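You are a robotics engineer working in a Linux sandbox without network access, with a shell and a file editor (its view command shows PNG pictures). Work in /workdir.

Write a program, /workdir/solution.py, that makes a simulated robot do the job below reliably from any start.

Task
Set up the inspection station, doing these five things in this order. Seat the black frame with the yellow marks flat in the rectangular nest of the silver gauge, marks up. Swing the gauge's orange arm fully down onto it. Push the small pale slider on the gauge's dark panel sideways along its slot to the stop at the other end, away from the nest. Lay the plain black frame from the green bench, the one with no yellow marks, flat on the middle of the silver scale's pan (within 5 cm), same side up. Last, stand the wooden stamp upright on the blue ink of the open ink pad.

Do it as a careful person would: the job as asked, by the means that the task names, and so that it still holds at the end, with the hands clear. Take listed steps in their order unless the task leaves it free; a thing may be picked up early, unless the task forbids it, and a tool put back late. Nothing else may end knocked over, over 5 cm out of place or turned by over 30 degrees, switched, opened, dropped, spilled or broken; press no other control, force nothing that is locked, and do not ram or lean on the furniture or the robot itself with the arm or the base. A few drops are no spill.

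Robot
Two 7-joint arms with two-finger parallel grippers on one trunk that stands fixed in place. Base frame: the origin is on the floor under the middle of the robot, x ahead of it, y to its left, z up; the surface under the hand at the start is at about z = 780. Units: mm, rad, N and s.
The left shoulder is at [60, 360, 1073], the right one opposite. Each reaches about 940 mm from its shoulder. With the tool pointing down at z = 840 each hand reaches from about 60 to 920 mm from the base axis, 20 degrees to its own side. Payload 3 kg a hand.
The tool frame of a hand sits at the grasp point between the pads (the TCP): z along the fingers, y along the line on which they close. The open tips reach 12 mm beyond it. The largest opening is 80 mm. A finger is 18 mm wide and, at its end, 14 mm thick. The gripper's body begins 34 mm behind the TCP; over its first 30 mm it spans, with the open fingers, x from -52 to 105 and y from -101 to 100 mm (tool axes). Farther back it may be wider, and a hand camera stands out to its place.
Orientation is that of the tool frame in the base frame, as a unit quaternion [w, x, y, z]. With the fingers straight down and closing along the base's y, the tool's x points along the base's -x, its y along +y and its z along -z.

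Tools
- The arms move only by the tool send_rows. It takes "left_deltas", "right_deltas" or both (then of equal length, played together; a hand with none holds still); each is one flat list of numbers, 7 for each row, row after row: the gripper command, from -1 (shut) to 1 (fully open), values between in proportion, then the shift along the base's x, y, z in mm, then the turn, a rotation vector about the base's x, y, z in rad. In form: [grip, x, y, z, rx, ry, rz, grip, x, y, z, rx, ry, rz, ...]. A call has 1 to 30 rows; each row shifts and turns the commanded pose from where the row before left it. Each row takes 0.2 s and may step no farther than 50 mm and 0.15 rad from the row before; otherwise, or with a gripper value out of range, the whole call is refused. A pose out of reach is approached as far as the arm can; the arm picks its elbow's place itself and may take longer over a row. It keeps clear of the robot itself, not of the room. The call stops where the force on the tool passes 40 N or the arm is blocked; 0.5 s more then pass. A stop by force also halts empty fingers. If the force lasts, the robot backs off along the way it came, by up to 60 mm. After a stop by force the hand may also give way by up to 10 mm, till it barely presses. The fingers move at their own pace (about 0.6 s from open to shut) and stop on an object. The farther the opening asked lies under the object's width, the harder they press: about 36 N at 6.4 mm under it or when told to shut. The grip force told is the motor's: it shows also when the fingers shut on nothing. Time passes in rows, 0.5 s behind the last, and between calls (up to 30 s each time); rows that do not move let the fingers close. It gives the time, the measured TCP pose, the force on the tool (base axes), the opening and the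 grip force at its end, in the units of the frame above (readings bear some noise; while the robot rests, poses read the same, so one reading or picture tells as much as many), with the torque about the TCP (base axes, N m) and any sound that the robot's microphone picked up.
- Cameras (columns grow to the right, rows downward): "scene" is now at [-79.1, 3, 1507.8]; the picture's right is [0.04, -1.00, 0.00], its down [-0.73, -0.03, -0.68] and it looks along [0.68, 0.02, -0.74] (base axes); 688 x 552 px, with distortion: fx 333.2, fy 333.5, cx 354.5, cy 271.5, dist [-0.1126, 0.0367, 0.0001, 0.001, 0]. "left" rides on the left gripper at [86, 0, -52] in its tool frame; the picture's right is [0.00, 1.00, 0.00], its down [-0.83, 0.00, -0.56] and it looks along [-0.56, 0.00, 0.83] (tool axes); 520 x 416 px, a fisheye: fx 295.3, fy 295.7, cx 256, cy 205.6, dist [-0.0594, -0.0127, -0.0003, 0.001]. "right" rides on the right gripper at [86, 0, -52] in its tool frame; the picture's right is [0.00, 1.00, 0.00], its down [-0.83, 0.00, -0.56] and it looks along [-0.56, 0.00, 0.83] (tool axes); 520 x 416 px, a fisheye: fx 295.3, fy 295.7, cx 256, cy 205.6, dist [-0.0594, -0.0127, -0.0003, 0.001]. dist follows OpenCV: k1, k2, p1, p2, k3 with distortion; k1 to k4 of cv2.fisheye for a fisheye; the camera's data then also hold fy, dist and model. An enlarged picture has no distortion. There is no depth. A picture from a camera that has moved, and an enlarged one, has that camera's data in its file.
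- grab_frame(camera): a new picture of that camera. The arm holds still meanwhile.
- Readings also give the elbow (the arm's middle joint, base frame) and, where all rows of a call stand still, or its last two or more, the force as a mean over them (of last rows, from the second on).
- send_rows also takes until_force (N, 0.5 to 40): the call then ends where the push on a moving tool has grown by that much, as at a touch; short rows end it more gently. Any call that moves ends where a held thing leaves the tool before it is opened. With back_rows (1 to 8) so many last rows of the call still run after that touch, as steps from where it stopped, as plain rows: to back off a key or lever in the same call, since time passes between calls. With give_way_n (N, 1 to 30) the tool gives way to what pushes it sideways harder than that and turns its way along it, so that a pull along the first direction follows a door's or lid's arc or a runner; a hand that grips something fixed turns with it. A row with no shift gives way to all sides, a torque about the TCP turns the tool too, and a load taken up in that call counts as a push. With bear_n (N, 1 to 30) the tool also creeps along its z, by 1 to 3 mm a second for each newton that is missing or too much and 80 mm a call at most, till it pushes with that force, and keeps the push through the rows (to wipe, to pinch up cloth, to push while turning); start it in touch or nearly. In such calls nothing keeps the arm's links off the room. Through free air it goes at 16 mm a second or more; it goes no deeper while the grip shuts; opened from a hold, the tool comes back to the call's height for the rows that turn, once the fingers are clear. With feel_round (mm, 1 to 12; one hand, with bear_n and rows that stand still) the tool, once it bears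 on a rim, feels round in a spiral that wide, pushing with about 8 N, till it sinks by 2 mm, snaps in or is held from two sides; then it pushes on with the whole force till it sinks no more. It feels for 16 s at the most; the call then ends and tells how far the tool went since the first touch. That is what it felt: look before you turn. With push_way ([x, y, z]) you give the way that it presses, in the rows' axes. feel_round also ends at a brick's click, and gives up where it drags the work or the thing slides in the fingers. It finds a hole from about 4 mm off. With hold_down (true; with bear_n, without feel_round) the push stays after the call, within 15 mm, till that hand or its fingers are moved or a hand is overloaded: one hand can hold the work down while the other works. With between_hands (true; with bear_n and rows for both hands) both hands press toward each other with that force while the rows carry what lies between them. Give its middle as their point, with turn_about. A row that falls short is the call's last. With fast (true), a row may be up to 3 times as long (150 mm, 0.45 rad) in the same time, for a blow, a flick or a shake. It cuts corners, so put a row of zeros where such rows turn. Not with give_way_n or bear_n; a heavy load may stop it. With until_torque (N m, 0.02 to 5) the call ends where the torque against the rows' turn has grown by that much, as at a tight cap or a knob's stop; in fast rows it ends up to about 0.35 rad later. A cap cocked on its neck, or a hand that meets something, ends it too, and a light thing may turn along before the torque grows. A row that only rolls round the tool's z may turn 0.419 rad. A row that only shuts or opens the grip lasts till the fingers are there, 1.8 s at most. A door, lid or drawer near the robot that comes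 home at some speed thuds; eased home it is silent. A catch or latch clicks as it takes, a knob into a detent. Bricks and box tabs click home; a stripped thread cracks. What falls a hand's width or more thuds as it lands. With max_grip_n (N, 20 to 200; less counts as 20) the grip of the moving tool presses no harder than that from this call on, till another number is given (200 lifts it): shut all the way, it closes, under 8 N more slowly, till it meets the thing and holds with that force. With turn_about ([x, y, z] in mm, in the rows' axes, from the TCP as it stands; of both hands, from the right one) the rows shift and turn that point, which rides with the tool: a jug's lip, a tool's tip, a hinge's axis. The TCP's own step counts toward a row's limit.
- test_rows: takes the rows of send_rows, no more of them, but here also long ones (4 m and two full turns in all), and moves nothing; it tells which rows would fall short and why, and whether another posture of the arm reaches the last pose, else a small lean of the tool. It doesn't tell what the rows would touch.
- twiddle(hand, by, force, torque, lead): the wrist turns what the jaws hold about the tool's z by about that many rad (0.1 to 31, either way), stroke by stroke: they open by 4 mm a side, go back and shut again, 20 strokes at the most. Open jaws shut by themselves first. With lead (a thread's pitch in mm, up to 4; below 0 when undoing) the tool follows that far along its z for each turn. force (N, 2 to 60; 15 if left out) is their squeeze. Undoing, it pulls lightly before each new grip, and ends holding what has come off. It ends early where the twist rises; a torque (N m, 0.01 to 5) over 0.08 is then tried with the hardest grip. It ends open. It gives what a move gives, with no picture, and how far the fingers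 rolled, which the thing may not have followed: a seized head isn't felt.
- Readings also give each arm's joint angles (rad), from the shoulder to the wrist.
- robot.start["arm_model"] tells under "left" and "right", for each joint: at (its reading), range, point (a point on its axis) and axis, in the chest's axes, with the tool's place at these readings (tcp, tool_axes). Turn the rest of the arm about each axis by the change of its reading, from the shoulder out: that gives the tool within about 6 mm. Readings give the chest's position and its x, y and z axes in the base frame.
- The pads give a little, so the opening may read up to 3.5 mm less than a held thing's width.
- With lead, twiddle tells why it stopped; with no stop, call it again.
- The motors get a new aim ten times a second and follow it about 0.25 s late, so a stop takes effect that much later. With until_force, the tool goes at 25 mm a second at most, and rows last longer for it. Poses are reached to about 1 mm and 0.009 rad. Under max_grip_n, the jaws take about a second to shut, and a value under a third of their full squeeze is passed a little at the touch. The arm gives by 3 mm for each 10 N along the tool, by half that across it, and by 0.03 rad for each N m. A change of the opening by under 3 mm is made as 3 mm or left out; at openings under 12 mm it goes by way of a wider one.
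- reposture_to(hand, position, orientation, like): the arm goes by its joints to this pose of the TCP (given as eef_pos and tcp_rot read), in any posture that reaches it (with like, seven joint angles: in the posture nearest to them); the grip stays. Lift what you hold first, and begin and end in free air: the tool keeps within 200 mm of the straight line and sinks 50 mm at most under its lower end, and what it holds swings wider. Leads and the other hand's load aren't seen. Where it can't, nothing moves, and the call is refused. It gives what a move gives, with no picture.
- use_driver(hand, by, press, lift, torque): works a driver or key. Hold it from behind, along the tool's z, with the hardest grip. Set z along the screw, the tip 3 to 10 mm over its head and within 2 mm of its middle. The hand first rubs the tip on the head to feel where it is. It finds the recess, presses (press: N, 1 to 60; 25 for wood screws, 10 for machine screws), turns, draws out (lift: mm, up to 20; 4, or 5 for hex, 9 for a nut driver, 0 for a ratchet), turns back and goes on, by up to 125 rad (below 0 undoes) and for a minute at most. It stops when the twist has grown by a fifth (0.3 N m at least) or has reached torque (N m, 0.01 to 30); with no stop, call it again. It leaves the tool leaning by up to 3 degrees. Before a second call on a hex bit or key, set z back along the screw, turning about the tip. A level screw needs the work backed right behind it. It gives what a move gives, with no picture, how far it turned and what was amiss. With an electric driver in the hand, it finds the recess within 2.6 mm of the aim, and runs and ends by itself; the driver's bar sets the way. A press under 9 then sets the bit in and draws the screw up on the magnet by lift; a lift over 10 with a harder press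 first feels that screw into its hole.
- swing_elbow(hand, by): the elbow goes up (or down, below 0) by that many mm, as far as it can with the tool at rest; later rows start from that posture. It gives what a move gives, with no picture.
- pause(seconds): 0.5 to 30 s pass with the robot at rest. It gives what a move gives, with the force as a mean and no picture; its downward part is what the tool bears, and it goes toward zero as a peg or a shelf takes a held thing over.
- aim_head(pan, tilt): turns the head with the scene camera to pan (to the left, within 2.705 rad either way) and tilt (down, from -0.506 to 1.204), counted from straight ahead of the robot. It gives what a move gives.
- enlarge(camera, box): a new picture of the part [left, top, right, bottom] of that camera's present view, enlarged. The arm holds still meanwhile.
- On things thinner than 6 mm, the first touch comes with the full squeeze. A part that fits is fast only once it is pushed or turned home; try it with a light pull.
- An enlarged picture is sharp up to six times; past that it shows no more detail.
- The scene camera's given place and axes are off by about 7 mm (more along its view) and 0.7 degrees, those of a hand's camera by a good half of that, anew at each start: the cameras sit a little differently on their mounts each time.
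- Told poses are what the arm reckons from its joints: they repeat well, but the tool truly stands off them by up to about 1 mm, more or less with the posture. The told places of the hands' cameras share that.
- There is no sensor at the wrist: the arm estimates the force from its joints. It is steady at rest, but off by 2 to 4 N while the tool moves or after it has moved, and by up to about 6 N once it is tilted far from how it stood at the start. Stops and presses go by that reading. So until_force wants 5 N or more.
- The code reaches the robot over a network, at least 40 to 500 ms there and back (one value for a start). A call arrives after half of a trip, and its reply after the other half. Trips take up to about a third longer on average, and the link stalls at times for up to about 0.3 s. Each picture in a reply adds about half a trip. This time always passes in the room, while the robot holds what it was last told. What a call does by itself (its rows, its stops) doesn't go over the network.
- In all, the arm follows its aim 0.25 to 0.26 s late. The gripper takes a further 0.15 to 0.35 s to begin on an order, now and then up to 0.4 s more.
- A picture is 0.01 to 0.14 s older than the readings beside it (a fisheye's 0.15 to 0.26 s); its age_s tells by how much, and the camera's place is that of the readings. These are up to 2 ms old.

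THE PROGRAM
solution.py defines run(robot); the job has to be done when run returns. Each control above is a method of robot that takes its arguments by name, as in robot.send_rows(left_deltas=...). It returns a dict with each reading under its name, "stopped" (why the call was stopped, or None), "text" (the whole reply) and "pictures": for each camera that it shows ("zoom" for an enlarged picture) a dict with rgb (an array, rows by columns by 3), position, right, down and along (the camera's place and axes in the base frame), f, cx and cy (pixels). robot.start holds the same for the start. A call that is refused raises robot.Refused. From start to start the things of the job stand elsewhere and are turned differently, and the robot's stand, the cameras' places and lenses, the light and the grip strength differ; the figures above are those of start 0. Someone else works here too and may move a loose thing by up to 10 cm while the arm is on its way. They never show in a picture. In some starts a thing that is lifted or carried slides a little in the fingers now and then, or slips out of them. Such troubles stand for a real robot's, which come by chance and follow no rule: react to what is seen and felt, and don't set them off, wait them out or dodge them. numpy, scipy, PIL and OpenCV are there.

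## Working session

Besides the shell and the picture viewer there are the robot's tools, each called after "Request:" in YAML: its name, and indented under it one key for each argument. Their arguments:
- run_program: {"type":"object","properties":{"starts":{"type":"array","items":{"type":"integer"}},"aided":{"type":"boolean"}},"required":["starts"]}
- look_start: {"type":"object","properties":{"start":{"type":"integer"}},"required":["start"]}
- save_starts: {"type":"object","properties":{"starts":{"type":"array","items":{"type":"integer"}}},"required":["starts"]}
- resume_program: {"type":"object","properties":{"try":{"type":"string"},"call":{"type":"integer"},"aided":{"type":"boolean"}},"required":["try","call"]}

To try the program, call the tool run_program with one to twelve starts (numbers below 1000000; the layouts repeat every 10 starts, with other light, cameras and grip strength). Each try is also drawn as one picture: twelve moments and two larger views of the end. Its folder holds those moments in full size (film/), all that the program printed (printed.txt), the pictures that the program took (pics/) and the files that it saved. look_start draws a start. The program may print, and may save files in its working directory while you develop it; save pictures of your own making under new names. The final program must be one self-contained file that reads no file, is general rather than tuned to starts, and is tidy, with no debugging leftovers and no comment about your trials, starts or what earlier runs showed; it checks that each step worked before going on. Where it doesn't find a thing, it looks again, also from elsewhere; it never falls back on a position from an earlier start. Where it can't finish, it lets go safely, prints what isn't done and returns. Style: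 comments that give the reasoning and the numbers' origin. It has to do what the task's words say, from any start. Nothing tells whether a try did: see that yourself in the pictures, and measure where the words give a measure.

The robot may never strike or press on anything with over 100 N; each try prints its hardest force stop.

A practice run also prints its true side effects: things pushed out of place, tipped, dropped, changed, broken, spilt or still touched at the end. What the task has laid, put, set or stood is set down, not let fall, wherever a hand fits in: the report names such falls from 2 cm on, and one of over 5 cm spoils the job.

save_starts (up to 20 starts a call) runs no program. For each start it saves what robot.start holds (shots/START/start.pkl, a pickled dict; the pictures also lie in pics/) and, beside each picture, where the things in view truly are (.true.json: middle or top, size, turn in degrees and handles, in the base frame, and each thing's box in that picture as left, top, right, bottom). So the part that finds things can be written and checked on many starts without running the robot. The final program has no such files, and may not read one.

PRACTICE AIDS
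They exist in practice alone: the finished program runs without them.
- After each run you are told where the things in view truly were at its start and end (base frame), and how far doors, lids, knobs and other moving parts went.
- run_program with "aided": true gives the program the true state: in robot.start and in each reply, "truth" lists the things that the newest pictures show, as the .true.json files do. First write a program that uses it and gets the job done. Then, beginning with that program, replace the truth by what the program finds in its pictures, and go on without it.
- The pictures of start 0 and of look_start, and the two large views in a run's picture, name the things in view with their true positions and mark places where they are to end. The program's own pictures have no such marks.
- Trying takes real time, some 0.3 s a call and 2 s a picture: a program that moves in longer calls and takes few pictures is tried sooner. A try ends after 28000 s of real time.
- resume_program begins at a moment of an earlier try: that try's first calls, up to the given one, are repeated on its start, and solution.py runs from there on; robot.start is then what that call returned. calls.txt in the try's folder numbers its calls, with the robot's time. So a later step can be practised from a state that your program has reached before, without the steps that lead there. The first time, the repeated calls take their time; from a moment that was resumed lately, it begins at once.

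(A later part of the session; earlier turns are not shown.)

Request:
run_program:
  starts: [0,3,4,6,8,9]
  aided: true

```text
start 0: the program ran to its end; ended at 956 s after 441 calls; force stops 0; side effects: stamp tipped; stamp was dropped, not set down; rubber stamp was let fall 8 cm into its place; picture: runs/010_start0/film.png
truly, at the start (base frame, mm): yellow-marked master frame middle [565.0, 70.0, 798.0], turned 162.0 degrees; gauge nest top [785.0, 92.0, 792.0], turned -90.0 degrees; gauge arm middle [922.0, 85.0, 935.0], turned to 85.0 degrees (shut 0.0, open 108.0); gauge switch middle [760.0, -62.0, 833.0], slid to 0.0 (shut 0.0, open 18.0); plastic frame middle [333.0, -229.0, 798.0], turned -39.0 degrees; kitchen scale pan top [838.0, -270.0, 798.0], turned -90.0 degrees; rubber stamp middle [260.0, -40.0, 819.0], turned 94.0 degrees; ink pad top [253.0, 65.0, 794.0], turned 7.0 degrees; offcut tin middle [550.0, 235.0, 797.0], turned -87.0 degrees; plastic offcut middle [515.0, 251.0, 787.0], turned -102.0 degrees; blue wiping cloth middle [565.0, -320.0, 783.0], its own corners [[501.0, -263.0, 781.0], [500.0, -269.0, 783.0], [503.0, -269.0, 784.0], [506.0, -264.0, 786.0]], 27% lying open
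truly, at the end (base frame, mm): yellow-marked master frame middle [565.0, 70.0, 798.0], turned 162.0 degrees; gauge nest top [785.0, 92.0, 792.0], turned -90.0 degrees; gauge arm middle [922.0, 85.0, 935.0], turned to 85.0 degrees (shut 0.0, open 108.0); gauge switch middle [760.0, -62.0, 833.0], slid to 0.0 (shut 0.0, open 18.0); plastic frame middle [333.0, -229.0, 798.0], turned -39.0 degrees; kitchen scale pan top [838.0, -270.0, 798.0], turned -90.0 degrees; rubber stamp middle [253.0, -67.0, 796.0], turned 152.0 degrees; ink pad top [253.0, 65.0, 794.0], turned 7.0 degrees; count key middle [487.0, -509.0, 824.0], slid to -0.0 (shut 0.0, open 5.0); zero key middle [487.0, -534.0, 824.0], slid to -0.0 (shut 0.0, open 5.0); hand brush middle [520.0, -810.0, 919.0], turned -87.0 degrees; black nipper handle middle [556.0, 393.0, 785.0], turned to 20.0 degrees (shut 0.0, open 20.0)
truly, parts that move: gauge arm turns from 0 (shut) to 108 (open) degrees: 85 at the start, 85 to 85 on the way, 85 at the end; gauge switch slides from 0 (shut) to 18 (open) mm: 0 at the start, 0 to 0 on the way, 0 at the end; black nipper handle turns from 0 (shut) to 20 (open) degrees: 20 at the start, 20 to 20 on the way, 20 at the end; count key slides from 0 (shut) to 5 (open) mm: -0 at the start, -0 to -0 on the way, -0 at the end; zero key slides from 0 (shut) to 5 (open) mm: -0 at the start, -0 to -0 on the way, -0 at the end; kitchen scale tare button slides from 0 (shut) to 2 (open) mm: -0 at the start, -0 to -0 on the way, -0 at the end; top drawer slides from 0 (shut) to 380 (open) mm: 0 at the start, 0 to 0 on the way, 0 at the end; middle drawer slides from 0 (shut) to 380 (open) mm: 0 at the start, 0 to 0 on the way, 0 at the end
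Trying again: the stamp has moved.
Trying again: the stamp has moved.
Trying again: the stamp has moved.
Trying again: the stamp has moved.
Trying again: the stamp has moved.
Trying again: the stamp has moved.
Trying again: the stamp has moved.
Trying again: the stamp has moved.
Trying again: the stamp has moved.
Trying again: the stamp has moved.
Trying again: the stamp has moved.
Trying again: the stamp has moved.
Trying again: the stamp has moved.
Trying again: the stamp has moved.

start 3: the program ran to its end; ended at 509 s after 216 calls; force stops 0; side effects: stamp tipped; stamp was dropped, not set down; rubber stamp was let fall 7 cm into its place; picture: runs/010_start3/film.png
truly, at the start (base frame, mm): yellow-marked master frame middle [456.0, -184.0, 798.0], turned 9.0 degrees; gauge nest top [785.0, -108.0, 792.0], turned -90.0 degrees; gauge arm middle [922.0, -115.0, 935.0], turned to 85.0 degrees (shut 0.0, open 108.0); gauge switch middle [760.0, -262.0, 833.0], slid to 0.0 (shut 0.0, open 18.0); plastic frame middle [376.0, -503.0, 798.0], turned -5.0 degrees; kitchen scale pan top [838.0, -470.0, 798.0], turned -90.0 degrees; rubber stamp middle [282.0, -218.0, 819.0], turned 44.0 degrees; ink pad top [293.0, 87.0, 794.0], turned -62.0 degrees; blue wiping cloth middle [565.0, -520.0, 783.0], its own corners [[501.0, -463.0, 781.0], [500.0, -469.0, 783.0], [503.0, -469.0, 784.0], [506.0, -464.0, 786.0]], 27% lying open; plastic offcut middle [500.0, -369.0, 783.0], turned -87.0 degrees; plastic offcut middle [549.0, -345.0, 783.0], turned -23.0 degrees; plastic offcut middle [510.0, -309.0, 783.0], turned -63.0 degrees; plastic offcut middle [589.0, -319.0, 783.0], turned -39.0 degrees; count key middle [487.0, -709.0, 824.0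], slid to -0.0 (shut 0.0, open 5.0); kitchen scale tare button middle [707.0, -544.0, 799.0], slid to -0.0 (shut 0.0, open 2.0); plastic offcut middle [587.0, 51.0, 787.0], turned -69.0 degrees
truly, at the end (base frame, mm): yellow-marked master frame middle [456.0, -184.0, 798.0], turned 9.0 degrees; gauge nest top [785.0, -108.0, 792.0], turned -90.0 degrees; gauge arm middle [922.0, -115.0, 935.0], turned to 85.0 degrees (shut 0.0, open 108.0); gauge switch middle [760.0, -262.0, 833.0], slid to 0.0 (shut 0.0, open 18.0); plastic frame middle [376.0, -503.0, 798.0], turned -5.0 degrees; kitchen scale pan top [838.0, -470.0, 798.0], turned -90.0 degrees; rubber stamp middle [443.0, 5.0, 796.0], turned 119.0 degrees; ink pad top [293.0, 87.0, 794.0], turned -62.0 degrees; stretch film roll middle [580.0, 760.0, 905.0], turned -90.0 degrees; count key middle [487.0, -709.0, 824.0], slid to -0.0 (shut 0.0, open 5.0); blue wiping cloth middle [565.0, -520.0, 783.0], its own corners [[501.0, -463.0, 781.0], [500.0, -469.0, 783.0], [503.0, -469.0, 784.0], [506.0, -464.0, 786.0]], 27% lying open; zero key middle [487.0, -734.0, 824.0], slid to -0.0 (shut 0.0, open 5.0); plastic offcut middle [500.0, -369.0, 783.0], turned -87.0 degrees
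truly, parts that move: gauge arm turns from 0 (shut) to 108 (open) degrees: 85 at the start, 85 to 85 on the way, 85 at the end; gauge switch slides from 0 (shut) to 18 (open) mm: 0 at the start, 0 to 0 on the way, 0 at the end; count key slides from 0 (shut) to 5 (open) mm: -0 at the start, -0 to -0 on the way, -0 at the end; kitchen scale tare button slides from 0 (shut) to 2 (open) mm: -0 at the start, -0 to -0 on the way, -0 at the end; zero key slides from 0 (shut) to 5 (open) mm: -0 at the start, -0 to -0 on the way, -0 at the end; black nipper handle turns from 0 (shut) to 20 (open) degrees: 20 at the start, 20 to 20 on the way, 20 at the end; top drawer slides from 0 (shut) to 380 (open) mm: 0 at the start, 0 to 0 on the way, 0 at the end
Trying again: the stamp has moved.
Trying again: the stamp has moved.
Trying again: the stamp has moved.
Trying again: the stamp has moved.
Trying again: the stamp has moved.
Trying again: the stamp has moved.
Trying again: the stamp has moved.
Trying again: the stamp has moved.
Trying again: the stamp has moved.
Trying again: the stamp has moved.
Trying again: the stamp has moved.
Trying again: the stamp has moved.
Trying again: the stamp has moved.
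Trying again: the stamp has moved.

start 4: the program ran to its end; ended at 1267 s after 513 calls; force stops 0; side effects: none; picture: runs/010_start4/film.png
truly, at the start (base frame, mm): yellow-marked master frame middle [521.0, -144.0, 798.0], turned -167.0 degrees; gauge nest top [785.0, -108.0, 792.0], turned -90.0 degrees; gauge arm middle [922.0, -115.0, 935.0], turned to 85.0 degrees (shut 0.0, open 108.0); gauge switch middle [760.0, -262.0, 833.0], slid to 0.0 (shut 0.0, open 18.0); plastic frame middle [337.0, -371.0, 798.0], turned -150.0 degrees; kitchen scale pan top [838.0, -470.0, 798.0], turned -90.0 degrees; rubber stamp middle [285.0, 3.0, 819.0], turned 122.0 degrees; ink pad top [257.0, 236.0, 794.0], turned 171.0 degrees; plastic offcut middle [500.0, -369.0, 783.0], turned -87.0 degrees; plastic offcut middle [515.0, 51.0, 787.0], turned -102.0 degrees; plastic offcut middle [533.0, 23.0, 787.0], turned -85.0 degrees; ink pad middle [251.0, 200.0, 788.0], turned 171.0 degrees; offcut tin middle [550.0, 35.0, 797.0], turned -87.0 degrees; blue wiping cloth middle [565.0, -520.0, 783.0], its own corners [[501.0, -463.0, 781.0], [500.0, -469.0, 783.0], [503.0, -469.0, 784.0], [506.0, -464.0, 786.0]], 27% lying open; sprue nippers middle [563.0, 152.0, 785.0], turned 6.0 degrees; black nipper handle middle [556.0, 193.0, 785.0], turned to 20.0 degrees (shut 0.0, open 20.0)
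truly, at the end (base frame, mm): yellow-marked master frame middle [521.0, -144.0, 798.0], turned -167.0 degrees; gauge nest top [785.0, -108.0, 792.0], turned -90.0 degrees; gauge arm middle [922.0, -115.0, 935.0], turned to 85.0 degrees (shut 0.0, open 108.0); gauge switch middle [760.0, -262.0, 833.0], slid to 0.0 (shut 0.0, open 18.0); plastic frame middle [337.0, -371.0, 798.0], turned -150.0 degrees; kitchen scale pan top [838.0, -470.0, 798.0], turned -90.0 degrees; rubber stamp middle [257.0, 234.0, 833.0], turned -8.0 degrees; ink pad top [257.0, 237.0, 794.0], turned 171.0 degrees; stretch film roll middle [580.0, 760.0, 905.0], turned -90.0 degrees; count key middle [487.0, -709.0, 824.0], slid to -0.0 (shut 0.0, open 5.0); blue wiping cloth middle [565.0, -520.0, 783.0], its own corners [[501.0, -463.0, 781.0], [500.0, -469.0, 783.0], [503.0, -469.0, 784.0], [506.0, -464.0, 786.0]], 27% lying open; zero key middle [487.0, -734.0, 824.0], slid to -0.0 (shut 0.0, open 5.0)
truly, parts that move: gauge arm turns from 0 (shut) to 108 (open) degrees: 85 at the start, 85 to 85 on the way, 85 at the end; gauge switch slides from 0 (shut) to 18 (open) mm: 0 at the start, 0 to 0 on the way, 0 at the end; black nipper handle turns from 0 (shut) to 20 (open) degrees: 20 at the start, 20 to 20 on the way, 20 at the end; count key slides from 0 (shut) to 5 (open) mm: -0 at the start, -0 to -0 on the way, -0 at the end; zero key slides from 0 (shut) to 5 (open) mm: -0 at the start, -0 to -0 on the way, -0 at the end; emergency stop knob slides from 0 (shut) to 7 (open) mm: 0 at the start, 0 to 0 on the way, 0 at the end
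Trying again: the ink pad does not stay in its place.
Trying again: the ink pad does not stay in its place.
Trying again: the ink pad does not stay in its place.
Trying again: the ink pad does not stay in its place.
Trying again: the ink pad does not stay in its place.
Trying again: the ink pad does not stay in its place.
Trying again: the left arm did not arrive (out of reach).
Trying again: the stamp has moved.

start 6: the program ran to its end; ended at 594 s after 241 calls; force stops 1, the hardest at 40 N; side effects: stamp tipped; stamp was dropped, not set down; rubber stamp was let fall 8 cm into its place; picture: runs/010_start6/film.png
truly, at the start (base frame, mm): yellow-marked master frame middle [436.0, 61.0, 798.0], turned 91.0 degrees; gauge nest top [785.0, 92.0, 792.0], turned -90.0 degrees; gauge arm middle [922.0, 85.0, 935.0], turned to 85.0 degrees (shut 0.0, open 108.0); gauge switch middle [760.0, -62.0, 833.0], slid to 0.0 (shut 0.0, open 18.0); plastic frame middle [295.0, -274.0, 798.0], turned 55.0 degrees; kitchen scale pan top [838.0, -270.0, 798.0], turned -90.0 degrees; rubber stamp middle [345.0, 211.0, 819.0], turned -118.0 degrees; ink pad top [374.0, 393.0, 794.0], turned 98.0 degrees; plastic offcut middle [515.0, 251.0, 787.0], turned -102.0 degrees; offcut tin middle [550.0, 235.0, 797.0], turned -87.0 degrees; plastic offcut middle [551.0, 251.0, 787.0], turned -85.0 degrees; plastic offcut middle [587.0, 251.0, 787.0], turned -69.0 degrees; sprue nippers middle [563.0, 351.0, 785.0], turned 6.0 degrees; black nipper handle middle [556.0, 393.0, 785.0], turned to 20.0 degrees (shut 0.0, open 20.0); ink pad middle [338.0, 388.0, 788.0], turned 98.0 degrees; plastic offcut middle [549.0, -145.0, 783.0], turned -23.0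 degrees
truly, at the end (base frame, mm): yellow-marked master frame middle [436.0, 61.0, 798.0], turned 91.0 degrees; gauge nest top [785.0, 92.0, 792.0], turned -90.0 degrees; gauge arm middle [922.0, 85.0, 935.0], turned to 85.0 degrees (shut 0.0, open 108.0); gauge switch middle [760.0, -62.0, 833.0], slid to 0.0 (shut 0.0, open 18.0); plastic frame middle [295.0, -274.0, 798.0], turned 55.0 degrees; kitchen scale pan top [838.0, -270.0, 798.0], turned -90.0 degrees; rubber stamp middle [414.0, 322.0, 796.0], turned -83.0 degrees; ink pad top [374.0, 392.0, 794.0], turned 98.0 degrees; count key middle [487.0, -509.0, 824.0], slid to -0.0 (shut 0.0, open 5.0); zero key middle [487.0, -534.0, 824.0], slid to -0.0 (shut 0.0, open 5.0); hand brush middle [520.0, -810.0, 919.0], turned -87.0 degrees; black nipper handle middle [556.0, 393.0, 785.0], turned to 20.0 degrees (shut 0.0, open 20.0); ink pad middle [339.0, 387.0, 788.0], turned 98.0 degrees
truly, parts that move: gauge arm turns from 0 (shut) to 108 (open) degrees: 85 at the start, 85 to 85 on the way, 85 at the end; gauge switch slides from 0 (shut) to 18 (open) mm: 0 at the start, 0 to 0 on the way, 0 at the end; black nipper handle turns from 0 (shut) to 20 (open) degrees: 20 at the start, 20 to 20 on the way, 20 at the end; kitchen scale tare button slides from 0 (shut) to 2 (open) mm: -0 at the start, -0 to -0 on the way, -0 at the end; count key slides from 0 (shut) to 5 (open) mm: -0 at the start, -0 to -0 on the way, -0 at the end; zero key slides from 0 (shut) to 5 (open) mm: -0 at the start, -0 to -0 on the way, -0 at the end
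Trying again: the hand met something on its way down to the stamp.
Trying again: the hand met something on its way down to the stamp.
Trying again: the hand met something on its way down to the stamp.
Trying again: the hand met something on its way down to the stamp.
Trying again: the hand met something on its way down to the stamp.
Trying again: the hand met something on its way down to the stamp.
Trying again: the hand met something on its way down to the stamp.
Trying again: the hand met something on its way down to the stamp.
Trying again: the hand met something on its way down to the stamp.
Trying again: the hand met something on its way down to the stamp.
Trying again: the hand met something on its way down to the stamp.
Trying again: the hand met something on its way down to the stamp.
Trying again: the stamp has moved.
Trying again: the hand met something on its way down to the stamp.

start 8: the program ran to its end; ended at 1615 s after 731 calls; force stops 0; side effects: stamp tipped; stamp on the floor; stamp was dropped, not set down; picture: runs/010_start8/film.png
truly, at the start (base frame, mm): yellow-marked master frame middle [540.0, 257.0, 798.0], turned -90.0 degrees; gauge nest top [785.0, 292.0, 792.0], turned -90.0 degrees; gauge arm middle [922.0, 285.0, 935.0], turned to 85.0 degrees (shut 0.0, open 108.0); gauge switch middle [760.0, 138.0, 833.0], slid to 0.0 (shut 0.0, open 18.0); plastic frame middle [301.0, -85.0, 798.0], turned 28.0 degrees; kitchen scale pan top [838.0, -70.0, 798.0], turned -90.0 degrees; rubber stamp middle [395.0, 290.0, 819.0], turned -52.0 degrees; ink pad top [290.0, 511.0, 794.0], turned 13.0 degrees; offcut tin middle [550.0, 435.0, 797.0], turned -87.0 degrees; ink pad middle [282.0, 546.0, 788.0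], turned 13.0 degrees; sprue nippers middle [563.0, 552.0, 785.0], turned 6.0 degrees
truly, at the end (base frame, mm): yellow-marked master frame middle [540.0, 257.0, 798.0], turned -90.0 degrees; gauge nest top [785.0, 292.0, 792.0], turned -90.0 degrees; gauge arm middle [922.0, 285.0, 935.0], turned to 85.0 degrees (shut 0.0, open 108.0); gauge switch middle [760.0, 138.0, 833.0], slid to 0.0 (shut 0.0, open 18.0); plastic frame middle [301.0, -85.0, 798.0], turned 28.0 degrees; kitchen scale pan top [838.0, -70.0, 798.0], turned -90.0 degrees; ink pad top [290.0, 511.0, 794.0], turned 13.0 degrees; hand brush middle [520.0, -610.0, 919.0], turned -87.0 degrees; zero key middle [487.0, -334.0, 824.0], slid to -0.0 (shut 0.0, open 5.0); sprue nippers middle [563.0, 552.0, 785.0], turned 6.0 degrees; offcut tin middle [550.0, 435.0, 797.0], turned -87.0 degrees; count key middle [487.0, -309.0, 824.0], slid to -0.0 (shut 0.0, open 5.0); black nipper handle middle [556.0, 593.0, 785.0], turned to 20.0 degrees (shut 0.0, open 20.0); dustpan middle [740.0, -620.0, 912.0], turned -90.0 degrees
truly, parts that move: gauge arm turns from 0 (shut) to 108 (open) degrees: 85 at the start, 85 to 85 on the way, 85 at the end; gauge switch slides from 0 (shut) to 18 (open) mm: 0 at the start, 0 to 0 on the way, 0 at the end; black nipper handle turns from 0 (shut) to 20 (open) degrees: 20 at the start, 20 to 20 on the way, 20 at the end; zero key slides from 0 (shut) to 5 (open) mm: -0 at the start, -0 to -0 on the way, -0 at the end; count key slides from 0 (shut) to 5 (open) mm: -0 at the start, -0 to -0 on the way, -0 at the end; kitchen scale tare button slides from 0 (shut) to 2 (open) mm: -0 at the start, -0 to -0 on the way, -0 at the end; top drawer slides from 0 (shut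) to 380 (open) mm: 0 at the start, 0 to 0 on the way, 0 at the end; small spray bottle trigger turns from 0 (shut) to 20 (open) degrees: -0 at the start, -0 to -0 on the way, -0 at the end
Trying again: the stamp is nowhere to be seen.
Trying again: the stamp is nowhere to be seen.
Trying again: the stamp is nowhere to be seen.
Trying again: the stamp is nowhere to be seen.
Trying again: the stamp is nowhere to be seen.
Trying again: the stamp is nowhere to be seen.
Trying again: the stamp is nowhere to be seen.
Trying again: the stamp is nowhere to be seen.
Trying again: the stamp is nowhere to be seen.
Trying again: the stamp is nowhere to be seen.
Trying again: the stamp is nowhere to be seen.
Trying again: the stamp is nowhere to be seen.
Trying again: the stamp is nowhere to be seen.
Trying again: the stamp is nowhere to be seen.

start 9: the program ran to its end; ended at 1299 s after 619 calls; force stops 0; side effects: stamp tipped; stamp was dropped, not set down; rubber stamp was let fall 6 cm into its place; picture: runs/010_start9/film.png
truly, at the start (base frame, mm): yellow-marked master frame middle [553.0, -166.0, 798.0], turned 1.0 degrees; gauge nest top [785.0, -108.0, 792.0], turned -90.0 degrees; gauge arm middle [922.0, -115.0, 935.0], turned to 85.0 degrees (shut 0.0, open 108.0); gauge switch middle [760.0, -262.0, 833.0], slid to 0.0 (shut 0.0, open 18.0); plastic frame middle [344.0, -303.0, 798.0], turned 176.0 degrees; kitchen scale pan top [838.0, -470.0, 798.0], turned -90.0 degrees; rubber stamp middle [296.0, -116.0, 819.0], turned 92.0 degrees; ink pad top [260.0, 238.0, 794.0], turned -121.0 degrees; plastic offcut middle [515.0, 51.0, 787.0], turned -102.0 degrees; offcut tin middle [550.0, 35.0, 797.0], turned -87.0 degrees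; sprue nippers middle [563.0, 152.0, 785.0], turned 6.0 degrees; black nipper handle middle [556.0, 193.0, 785.0], turned to 20.0 degrees (shut 0.0, open 20.0); blue wiping cloth middle [565.0, -520.0, 783.0], its own corners [[501.0, -463.0, 781.0], [500.0, -469.0, 783.0], [503.0, -469.0, 784.0], [506.0, -464.0, 786.0]], 27% lying open
truly, at the end (base frame, mm): yellow-marked master frame middle [553.0, -166.0, 798.0], turned 1.0 degrees; gauge nest top [785.0, -108.0, 792.0], turned -90.0 degrees; gauge arm middle [922.0, -115.0, 935.0], turned to 85.0 degrees (shut 0.0, open 108.0); gauge switch middle [760.0, -262.0, 833.0], slid to 0.0 (shut 0.0, open 18.0); plastic frame middle [344.0, -303.0, 798.0], turned 176.0 degrees; kitchen scale pan top [838.0, -470.0, 798.0], turned -90.0 degrees; rubber stamp middle [363.0, 94.0, 796.0], turned 63.0 degrees; ink pad top [260.0, 238.0, 794.0], turned -121.0 degrees; stretch film roll middle [580.0, 760.0, 905.0], turned -90.0 degrees; count key middle [487.0, -709.0, 824.0], slid to -0.0 (shut 0.0, open 5.0); blue wiping cloth middle [565.0, -520.0, 783.0], its own corners [[501.0, -463.0, 781.0], [500.0, -469.0, 783.0], [503.0, -469.0, 784.0], [506.0, -464.0, 786.0]], 27% lying open; zero key middle [487.0, -734.0, 824.0], slid to -0.0 (shut 0.0, open 5.0)
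truly, parts that move: gauge arm turns from 0 (shut) to 108 (open) degrees: 85 at the start, 85 to 85 on the way, 85 at the end; gauge switch slides from 0 (shut) to 18 (open) mm: 0 at the start, 0 to 0 on the way, 0 at the end; black nipper handle turns from 0 (shut) to 20 (open) degrees: 20 at the start, 20 to 20 on the way, 20 at the end; count key slides from 0 (shut) to 5 (open) mm: -0 at the start, -0 to -0 on the way, -0 at the end; zero key slides from 0 (shut) to 5 (open) mm: -0 at the start, -0 to -0 on the way, -0 at the end; top drawer slides from 0 (shut) to 380 (open) mm: 0 at the start, 0 to 0 on the way, 0 at the end
Trying again: the ink pad does not stay in its place.
Trying again: the ink pad does not stay in its place.
Trying again: the ink pad does not stay in its place.
Trying again: the ink pad does not stay in its place.
Trying again: the ink pad does not stay in its place.
Trying again: the ink pad does not stay in its place.
Trying again: the ink pad does not stay in its place.
Trying again: the ink pad does not stay in its place.
Trying again: the ink pad does not stay in its place.
Trying again: the ink pad does not stay in its place.
Trying again: the ink pad does not stay in its place.
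Trying again: the ink pad does not stay in its place.
Trying again: the ink pad does not stay in its place.
Trying again: the ink pad does not stay in its place.
```

```bash
cd /workdir && ls && wc -l src/*.py
```

```text
pics
runs
shots
solution.py
src
start0
w
   14 src/0_head.py
  350 src/a_vision.py
  124 src/b_things.py
  170 src/c_arm.py
  233 src/d_eyes.py
  368 src/e_job.py
 1259 total
```

```bash
cd /workdir && cat src/e_job.py
```

```text
# ---------------------------------------------------------------- picking and placing

# pose: the tool in the thing's axes; width: of the thing there; opening: to go in with;
# slide: the thing's leeway in the fingers, in tool axes.
Hold = namedtuple("Hold", "pose width opening slide cost")
Plan = namedtuple("Plan", "cost arm hold base goal")  # goal: the thing in the axes of the base it is to stand on

HOVER = 40  # above a hold: the fingertips are then over the top of a frame, or of the stamp


def frame_holds():
    """Across the back wall, the tips 17 above the foot and so above the nest's fence.

    The middle of the wall twists the pads least. Off the middle and tilted, the
    hand keeps off a neighbour, or reaches a frame that lies close to the robot.
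    """
    along_the_pads = np.array([20, .3, 20, .3, 10, .3])
    return [Hold(Pose((7 + along, -73.75, 29 - pitch / 10), hand_axes(yaw, pitch)), 2.5, 24, along_the_pads, abs(along) / 4)
            for along in (0, -25, 25, -48, 48) for yaw in (0, 180) for pitch in (0, -10, -20)]


def stamp_holds(pose):
    """By the ball of the handle.

    A standing stamp is taken a little under the ball's equator, from any side. A lying one is
    taken over the equator, which keeps the tips off the bench, and at a slant to its handle: the
    hand then stands it up by swinging through the vertical.
    """
    if pose.tilt < 45:
        point, opening = BALL - 2.5 * Z, 60
        slants = product(range(0, 360, 30), (0, -15, -30, -45))
    else:
        point, opening = BALL + 4.5 * pose.R[2], 44
        slants = product(range(0, 360, 90), (50, -70, -80, 70, 90, -90, 110, -110, -125))
    any_way = np.array([20, .3, 20, 10, 10, 10])
    return [Hold(Pose(point, hand_axes(yaw, pitch)), 31, opening, any_way, abs(wrap(yaw, 90)) / 10) for yaw, pitch in slants]


def crowding(tool, others, fingers=None):
    """What speaks against a tool pose for lack of room, among the skin points of other things."""
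    room = min(HAND.gap(tool, others), tool(HAND.skin)[:, 2].min() - BENCH) - 3
    if room <= 0:
        return np.inf
    # The fingers feel their way down, so they may try a tight place if there is no other.
    return 2 * max(17 - room, 0) + (12 * max(5 - fingers.gap(tool, others), 0) if fingers else 0)


class Mover(Watch):
    """Takes loose things from where they are to where they belong."""

    def __init__(self, robot):
        super().__init__(robot)
        self.bench = Thing("bench", None, None, None)
        self.bench.pose = Pose()
        self.load = self.hold = None  # the held thing, and how it is held
        self.grasp = self.way_back = None  # its pose in the tool; the tool where it was picked
        self.fallen = False  # it got to its present place by a fall

    def obstacles(self, but=()):
        return np.vstack([pose(model.skin) for model, pose in self.placed_models(but)])

    def plans(self, thing, pose, base, goals):
        """All ways to take a thing from a pose to one of some goals, as far as the reach and room models tell."""
        others = self.obstacles(but=[thing])
        for hold in stamp_holds(pose) if thing is self.stamp else frame_holds():
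            start, ends = pose @ hold.pose, [base.pose @ goal @ hold.pose for goal in goals]
            for arm in self.arms:
                first = hold.cost + arm.strain(start) + 2 * (arm is not self.arm)
                if first < np.inf:
                    first += crowding(start, others, gripper_model(hold.opening))
                for goal, end in zip(goals, ends) if first < np.inf else ():
                    cost = first + arm.strain(end)
                    if cost < np.inf:
                        cost += crowding(end, others) + abs(arm.polar(start)[3] - arm.polar(end)[3]) / 30
                    if cost < np.inf:
                        yield Plan(cost, arm, hold, base, goal)

    def aims(self, thing, base, goals):
        """The goals; if no hand gets there in one go, places on the bench from which one does;
        and for a lying stamp, places where it lies well for being stood up."""
        yield base, goals
        spots = self.free_spots(np.linalg.norm(thing.model.skin[:, :2], axis=1).max() + 25)
        stops = [lying(*spot, BENCH, yaw) for spot in spots for yaw in range(0, 360, 45)]
        yield self.bench, [stop for stop in stops if any(self.plans(thing, stop, base, goals))]
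        if thing.pose.tilt > 45:
            turned = [stop @ thing.rest_like(thing.pose) for stop in stops]
            yield self.bench, [stop for stop in turned if any(self.plans(thing, stop, self.bench, stops))]

    def plan(self, thing, base, goals):
        """The easiest plan that the robot's own test finds in reach."""
        for place, aims in self.aims(thing, base, goals):
            plans = sorted(self.plans(thing, thing.pose, place, aims), key=lambda plan: plan.cost)
            tests = Counter()
            for plan in plans:
                arm, start, end = plan.arm, thing.pose @ plan.hold.pose, place.pose @ plan.goal @ plan.hold.pose
                tests[arm] += 1
                if tests[arm] <= 10:
                    self.rest(but=arm)
                    if arm.can_follow(arm.route(arm.tool, start) + arm.route(start, end, BENCH + 110)):
                        return plan
        raise Trouble(f"no hand can take the {thing.name} to the {base.name}")

    def pick(self, thing, hold):
        arm = self.arm
        arm.opening = hold.opening
        arm.travel((thing.pose @ hold.pose).shifted(HOVER * Z))
        # The last look before the fingers go down: someone may have moved it meanwhile.
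        view = arm.view()
        view.screens += self.placed_models(but=[thing])
        pose, share, _ = fit(thing.model, thing.pose, [view])
        target = pose @ hold.pose
        if share < FITS or np.linalg.norm(target.p + HOVER * Z - arm.tool.p) > 15:
            raise Trouble(f"the {thing.name} has moved")
        thing.pose = pose
        arm.move([target.shifted(HOVER * Z)], SLOW)
        if arm.feel(target) and arm.tool.p[2] > target.p[2] + 7:
            arm.failures.append(target)
            raise Trouble(f"the hand met something on its way down to the {thing.name}")
        arm.grip(0, max_grip_n=200)
        self.hold, self.grasp, self.way_back = hold, arm.tool.inv() @ pose, arm.tool
        if not self.holding():
            arm.failures.append(target)
            raise Trouble(f"the fingers did not close on the {thing.name}")
        self.load = thing

    def holding(self):
        """The pads give, so the width may read up to 3.5 mm short; empty fingers read 0."""
        return not self.arm.slipped and max(self.hold.width - 6, 1) < self.arm.width < self.hold.width + 3

    def look_in_hand(self):
        """Checks that the load is still held, and measures whether it has slid in the fingers."""
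        arm, thing = self.arm, self.load
        if not self.holding():
            raise Trouble(f"the {thing.name} slipped out")
        view, held = arm.view(), arm.tool @ self.grasp
        fits = [fit(thing.model, held, [view], self.hold.slide, reaches, about=arm.tool)
                for reaches in ((8, 5, 3, 2.5), (30, 20, 12, 8, 5, 3, 2.5))]
        pose, share, _ = max(fits, key=lambda found: found[1])
        # So close up the fit is good to 2.5 mm and 3 degrees; the measurement before the pick is better than that.
        change = held.inv() @ pose
        if share > FITS - .15 and (np.linalg.norm(change.p) > 2.5 or Rotation.from_matrix(change.R).magnitude() > np.radians(3)):
            self.grasp = arm.tool.inv() @ pose
        thing.pose = arm.tool @ self.grasp
        return view

    def carry_route(self, end):
        """The lowest way to above a tool pose on which load and hand clear everything: a slip then falls least."""
        arm, thing = self.arm, self.load
        others, skin = self.obstacles(but=[thing]), np.vstack([self.grasp(thing.model.skin), HAND.skin])
        hang = max(pose.p[2] - pose(skin)[:, 2].min() for pose in (arm.tool, end))
        body = Model([(HIDDEN, *np.column_stack([thing.model.skin.min(0), thing.model.skin.max(0)]).ravel())], spacing=500)
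        # The small things about the bench, which have no models, are up to 46 high.
        for above in range(60, 130, 10):
            route = arm.route(arm.tool, end, BENCH + above + hang)[:-1]
            poses = [pose for a, b in zip(route, route[1:]) for pose in arm.between(a, b, NEAR)]
            if all(body.gap(pose @ self.grasp, others) > 12 and HAND.gap(pose, others) > 12 for pose in poses):
                break
        return route

    def put(self, base, goal):
        arm, thing = self.arm, self.load

        def target():
            return base.pose @ goal @ self.grasp.inv()

        arm.move([arm.tool.shifted(25 * Z)], SLOW)
        self.look_in_hand()
        for _ in range(5):
            arm.move(self.carry_route(target()))
            view = self.look_in_hand()
            # The gauge is screwed down; the scale and the pad may have been moved meanwhile.
            if base in (self.scale, self.pad) and not self.spot(base, view):
                self.look_from_higher(base)
            elif np.linalg.norm((target().p - arm.tool.p)[:2]) < 12:
                break
        else:
            raise Trouble(f"the {base.name} does not stay in its place")
        # A frame that lands on the nest's fence is off by little more than its play: try round about.
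        for x, y in ((0, 0), (0, 3), (0, -3), (3, 0), (-3, 0)):
            arm.move([arm.tool.shifted((target().p[2] + 22 - arm.tool.p[2]) * Z)], SLOW)
            self.look_in_hand()
            arm.move([target().shifted((x, y, 20))], SLOW)
            arm.feel(target().shifted((x, y, -8)))
            if not self.holding():
                raise Trouble(f"the {thing.name} slipped out")
            if arm.tool.p[2] < target().p[2] + 6:
                return self.let_go()
        arm.failures.append(target())
        raise Trouble(f"the {thing.name} met something before it was down")

    def look_from_higher(self, base):
        """Searches for the goal with the load in hand, where the load hides less of the bench."""
        arm = self.arm
        for twist in (0, 50):
            polar = arm.polar(arm.tool)
            polar[[0, 2]] = np.clip(polar[0], *TURNING_RING), CRUISE + 30
            polar[3] -= twist * np.sign(polar[3] - arm.wrist_middle)
            arm.move(arm.route(arm.tool, arm.from_polar(polar)))
            if self.spot(base, self.look_in_hand()):
                return
        raise Trouble(f"the {base.name} is not where it was")

    def let_go(self):
        """Opens the hand and lifts it off. The load is taken to be where it was set down, or under where it fell."""
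        arm, thing, self.load = self.arm, self.load, None
        held = arm.tool @ self.grasp
        thing.pose = self.settled(thing, held)
        self.fallen = held.p[2] > thing.pose.p[2] + 20
        arm.grip(self.hold.opening)
        arm.send(arm.rows([arm.tool.shifted(HOVER * Z)], SLOW))
        arm.opening = 80  # wide open, the fingers hide least from the camera

    def recover(self):
        """After trouble: a load goes back to where it was picked, and the hand draws back open."""
        arm = self.arm
        if self.load:
            if self.holding():
                arm.send(arm.rows([*self.carry_route(self.way_back), self.way_back.shifted(20 * Z)], NEAR))
            if self.holding():
                arm.feel(arm.tool.shifted((self.way_back.p[2] - 15 - arm.tool.p[2]) * Z))
            self.let_go()
        elif arm:
            arm.grip(min(arm.width + 22, 80))
            if arm.tool.p[2] < CRUISE + 70:
                arm.send(arm.rows([arm.tool.nudged([0, 0, -50, 0, 0, 0])], SLOW))
            arm.opening = 80

    def bring(self, thing, base, goals):
        plan = self.plan(thing, base, goals)
        self.use(plan.arm)
        self.pick(thing, plan.hold)
        self.put(plan.base, plan.goal)


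# ---------------------------------------------------------------- the job

ROUNDS = 14


class Job(Mover):
    """Each step tells whether a look shows it done, and else has a go at it.

    A thing that has fallen into its place is taken up and set down again.
    """

    def __init__(self, robot):
        super().__init__(robot)
        self.round = 0
        self.aim = np.zeros(2)  # in the nest

    def look_round(self):
        self.survey(self.things)
        return True

    def seat_marked_frame(self):
        at = self.locate(self.marked, self.gauge)
        if np.abs(at.p[:2]).max() < 10 and abs(wrap(at.yaw + 90)) < 6 and not self.fallen:
            if at.tilt < .5 and abs(at.p[2] - NEST_FLOOR) < .5:
                return True
            self.aim = np.clip(self.aim + 1.5 * unit(at.R[:2, 2]), -3, 3)  # away from the side that is up on the fence
        # Back wall toward the robot: the arm's pin then lands on the yellow bar.
        self.bring(self.marked, self.gauge, [lying(*self.aim, NEST_FLOOR, -90)])
        return False

    def lower_lever(self):
        angle = self.read_lever(bearing=(-32, -32, 60)[self.round % 3])
        if angle < 3:
            return True
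        arm = self.arm

        def hold_at(angle):
            """At the bar's tip, below the knob. The hand turns less than the bar, which rolls between the pads."""
            raised = np.clip(angle / 85, 0, 1)
            point = self.hinge(angle)((-157 - 3 * raised, 0, 8 - 8 * raised))
            return Pose(point, hand_axes(self.gauge.pose.yaw, 35 + 25 * raised))

        back = [0, 0, -65, 0, 0, 0]
        arm.opening = 44
        arm.travel(hold_at(angle).nudged(back))
        if arm.feel(hold_at(angle)):
            raise Trouble("the hand met something on its way to the gauge's arm")
        arm.grip(0, max_grip_n=20)
        if not 17 < arm.width < 26:  # the bar is 22 wide
            raise Trouble("the fingers did not close on the gauge's arm")
        # It is held all the way, as it would fall the last third, and eased onto the frame.
        arm.move([hold_at(on) for on in np.linspace(angle, min(angle, 7), int(angle / 4) + 2)[1:]], SLOW, tolerance=15)
        arm.feel(hold_at(-3), force=min(10 + 5 * self.round, 30), step=2.5)
        self.lever_angle = 0.0
        arm.grip(44)
        arm.move([arm.tool.nudged(back)], SLOW)
        arm.opening = 80
        return False

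    def push_slider(self):
        travel = self.read_slider(bearing=(0, 25, -25)[self.round % 3])
        if travel > SLIDER_TRAVEL - 2.5:
            return True
        # The sides of the shut fingers push, so that the wide hand lies along the gauge's arm, not across it.
        others, ways, onward = self.obstacles(), [], -self.gauge.pose.R[:, 1]
        for yaw, lean in product((90, -90), (0, 12, 18)):
            tips = 12 * np.cos(np.radians(lean)) + 14 * np.sin(np.radians(lean))
            # Tips 6 under the slider's top and 4 over the panel; its half width and a finger's make 15.5.
            touch = self.gauge.pose @ Pose(SLIDER + (0, 15.5 - travel, tips - 6), turn(Y, -lean) @ hand_axes(yaw))
            start = touch.shifted(-7 * onward)
            end = touch.shifted((SLIDER_TRAVEL - travel + min(4 + 2 * self.round, 10)) * onward)
            for arm in self.arms:
                cost = lean / 3 + arm.strain(start) + crowding(start, others) + 2 * (arm is not self.arm)
                ways.append((cost, arm, start, end))
        cost, arm, start, end = min(ways, key=lambda way: way[0])
        if cost == np.inf:
            raise Trouble("no hand can get at the slider")
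        self.use(arm)
        arm.opening = 0
        arm.travel(start.shifted(HOVER * Z))
        if arm.feel(start):
            arm.failures.append(start)
            raise Trouble("the hand met something on its way to the slider")
        arm.feel(end, force=32)  # a slider takes up to 25 N
        clear = arm.tool.shifted(-6 * onward)
        arm.move([clear, clear.shifted(HOVER * Z)], SLOW, tolerance=15)
        arm.opening = 80
        return False

    def lay_plain_frame(self):
        at = self.locate(self.plain, self.scale)
        if np.linalg.norm((at.p - PAN)[:2]) < 30 and at.tilt < 3 and abs(at.p[2] - PAN[2]) < 8 and not self.fallen:
            return True
        self.bring(self.plain, self.scale, [lying(*PAN, yaw) for yaw in range(0, 360, 90)])
        return False

    def stand_stamp(self):
        if self.round:  # it may have tipped over since
            self.stamp.rests = STAMP_RESTS
        at = self.locate(self.stamp, self.pad)
        corners = at([(x, y, 0) for x in (-31, 31) for y in (-16, 16)])
        if np.all(np.abs(corners[:, :2]) < (48, 29)) and at.tilt < 8 and not self.fallen:
            return True
        self.bring(self.stamp, self.pad, [lying(0, 0, INK_TOP, yaw) for yaw in (0, 180)])
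        return False

    def carry_out(self, step):
        for self.round in range(ROUNDS):
            try:
                if step():
                    return True
            except (Trouble, self.robot.Refused) as trouble:
                print(f"Trying again: {trouble}.")
                self.recover()
        return False


def run(robot):
    job = Job(robot)
    steps = [("look over the bench", job.look_round),
             ("seat the marked frame in the nest", job.seat_marked_frame),
             ("swing the gauge's arm down", job.lower_lever),
             ("push the slider to its stop", job.push_slider),
             ("lay the plain frame on the scale", job.lay_plain_frame),
             ("stand the stamp on the ink", job.stand_stamp)]
    try:
        while steps and job.carry_out(steps[0][1]):
            steps.pop(0)
        job.rest()
    except (Trouble, robot.Refused) as trouble:
        print(f"Stopped: {trouble}.")
    print("Not done: " + "; ".join(name for name, _ in steps) + "." if steps else "The inspection station is set up.")
```

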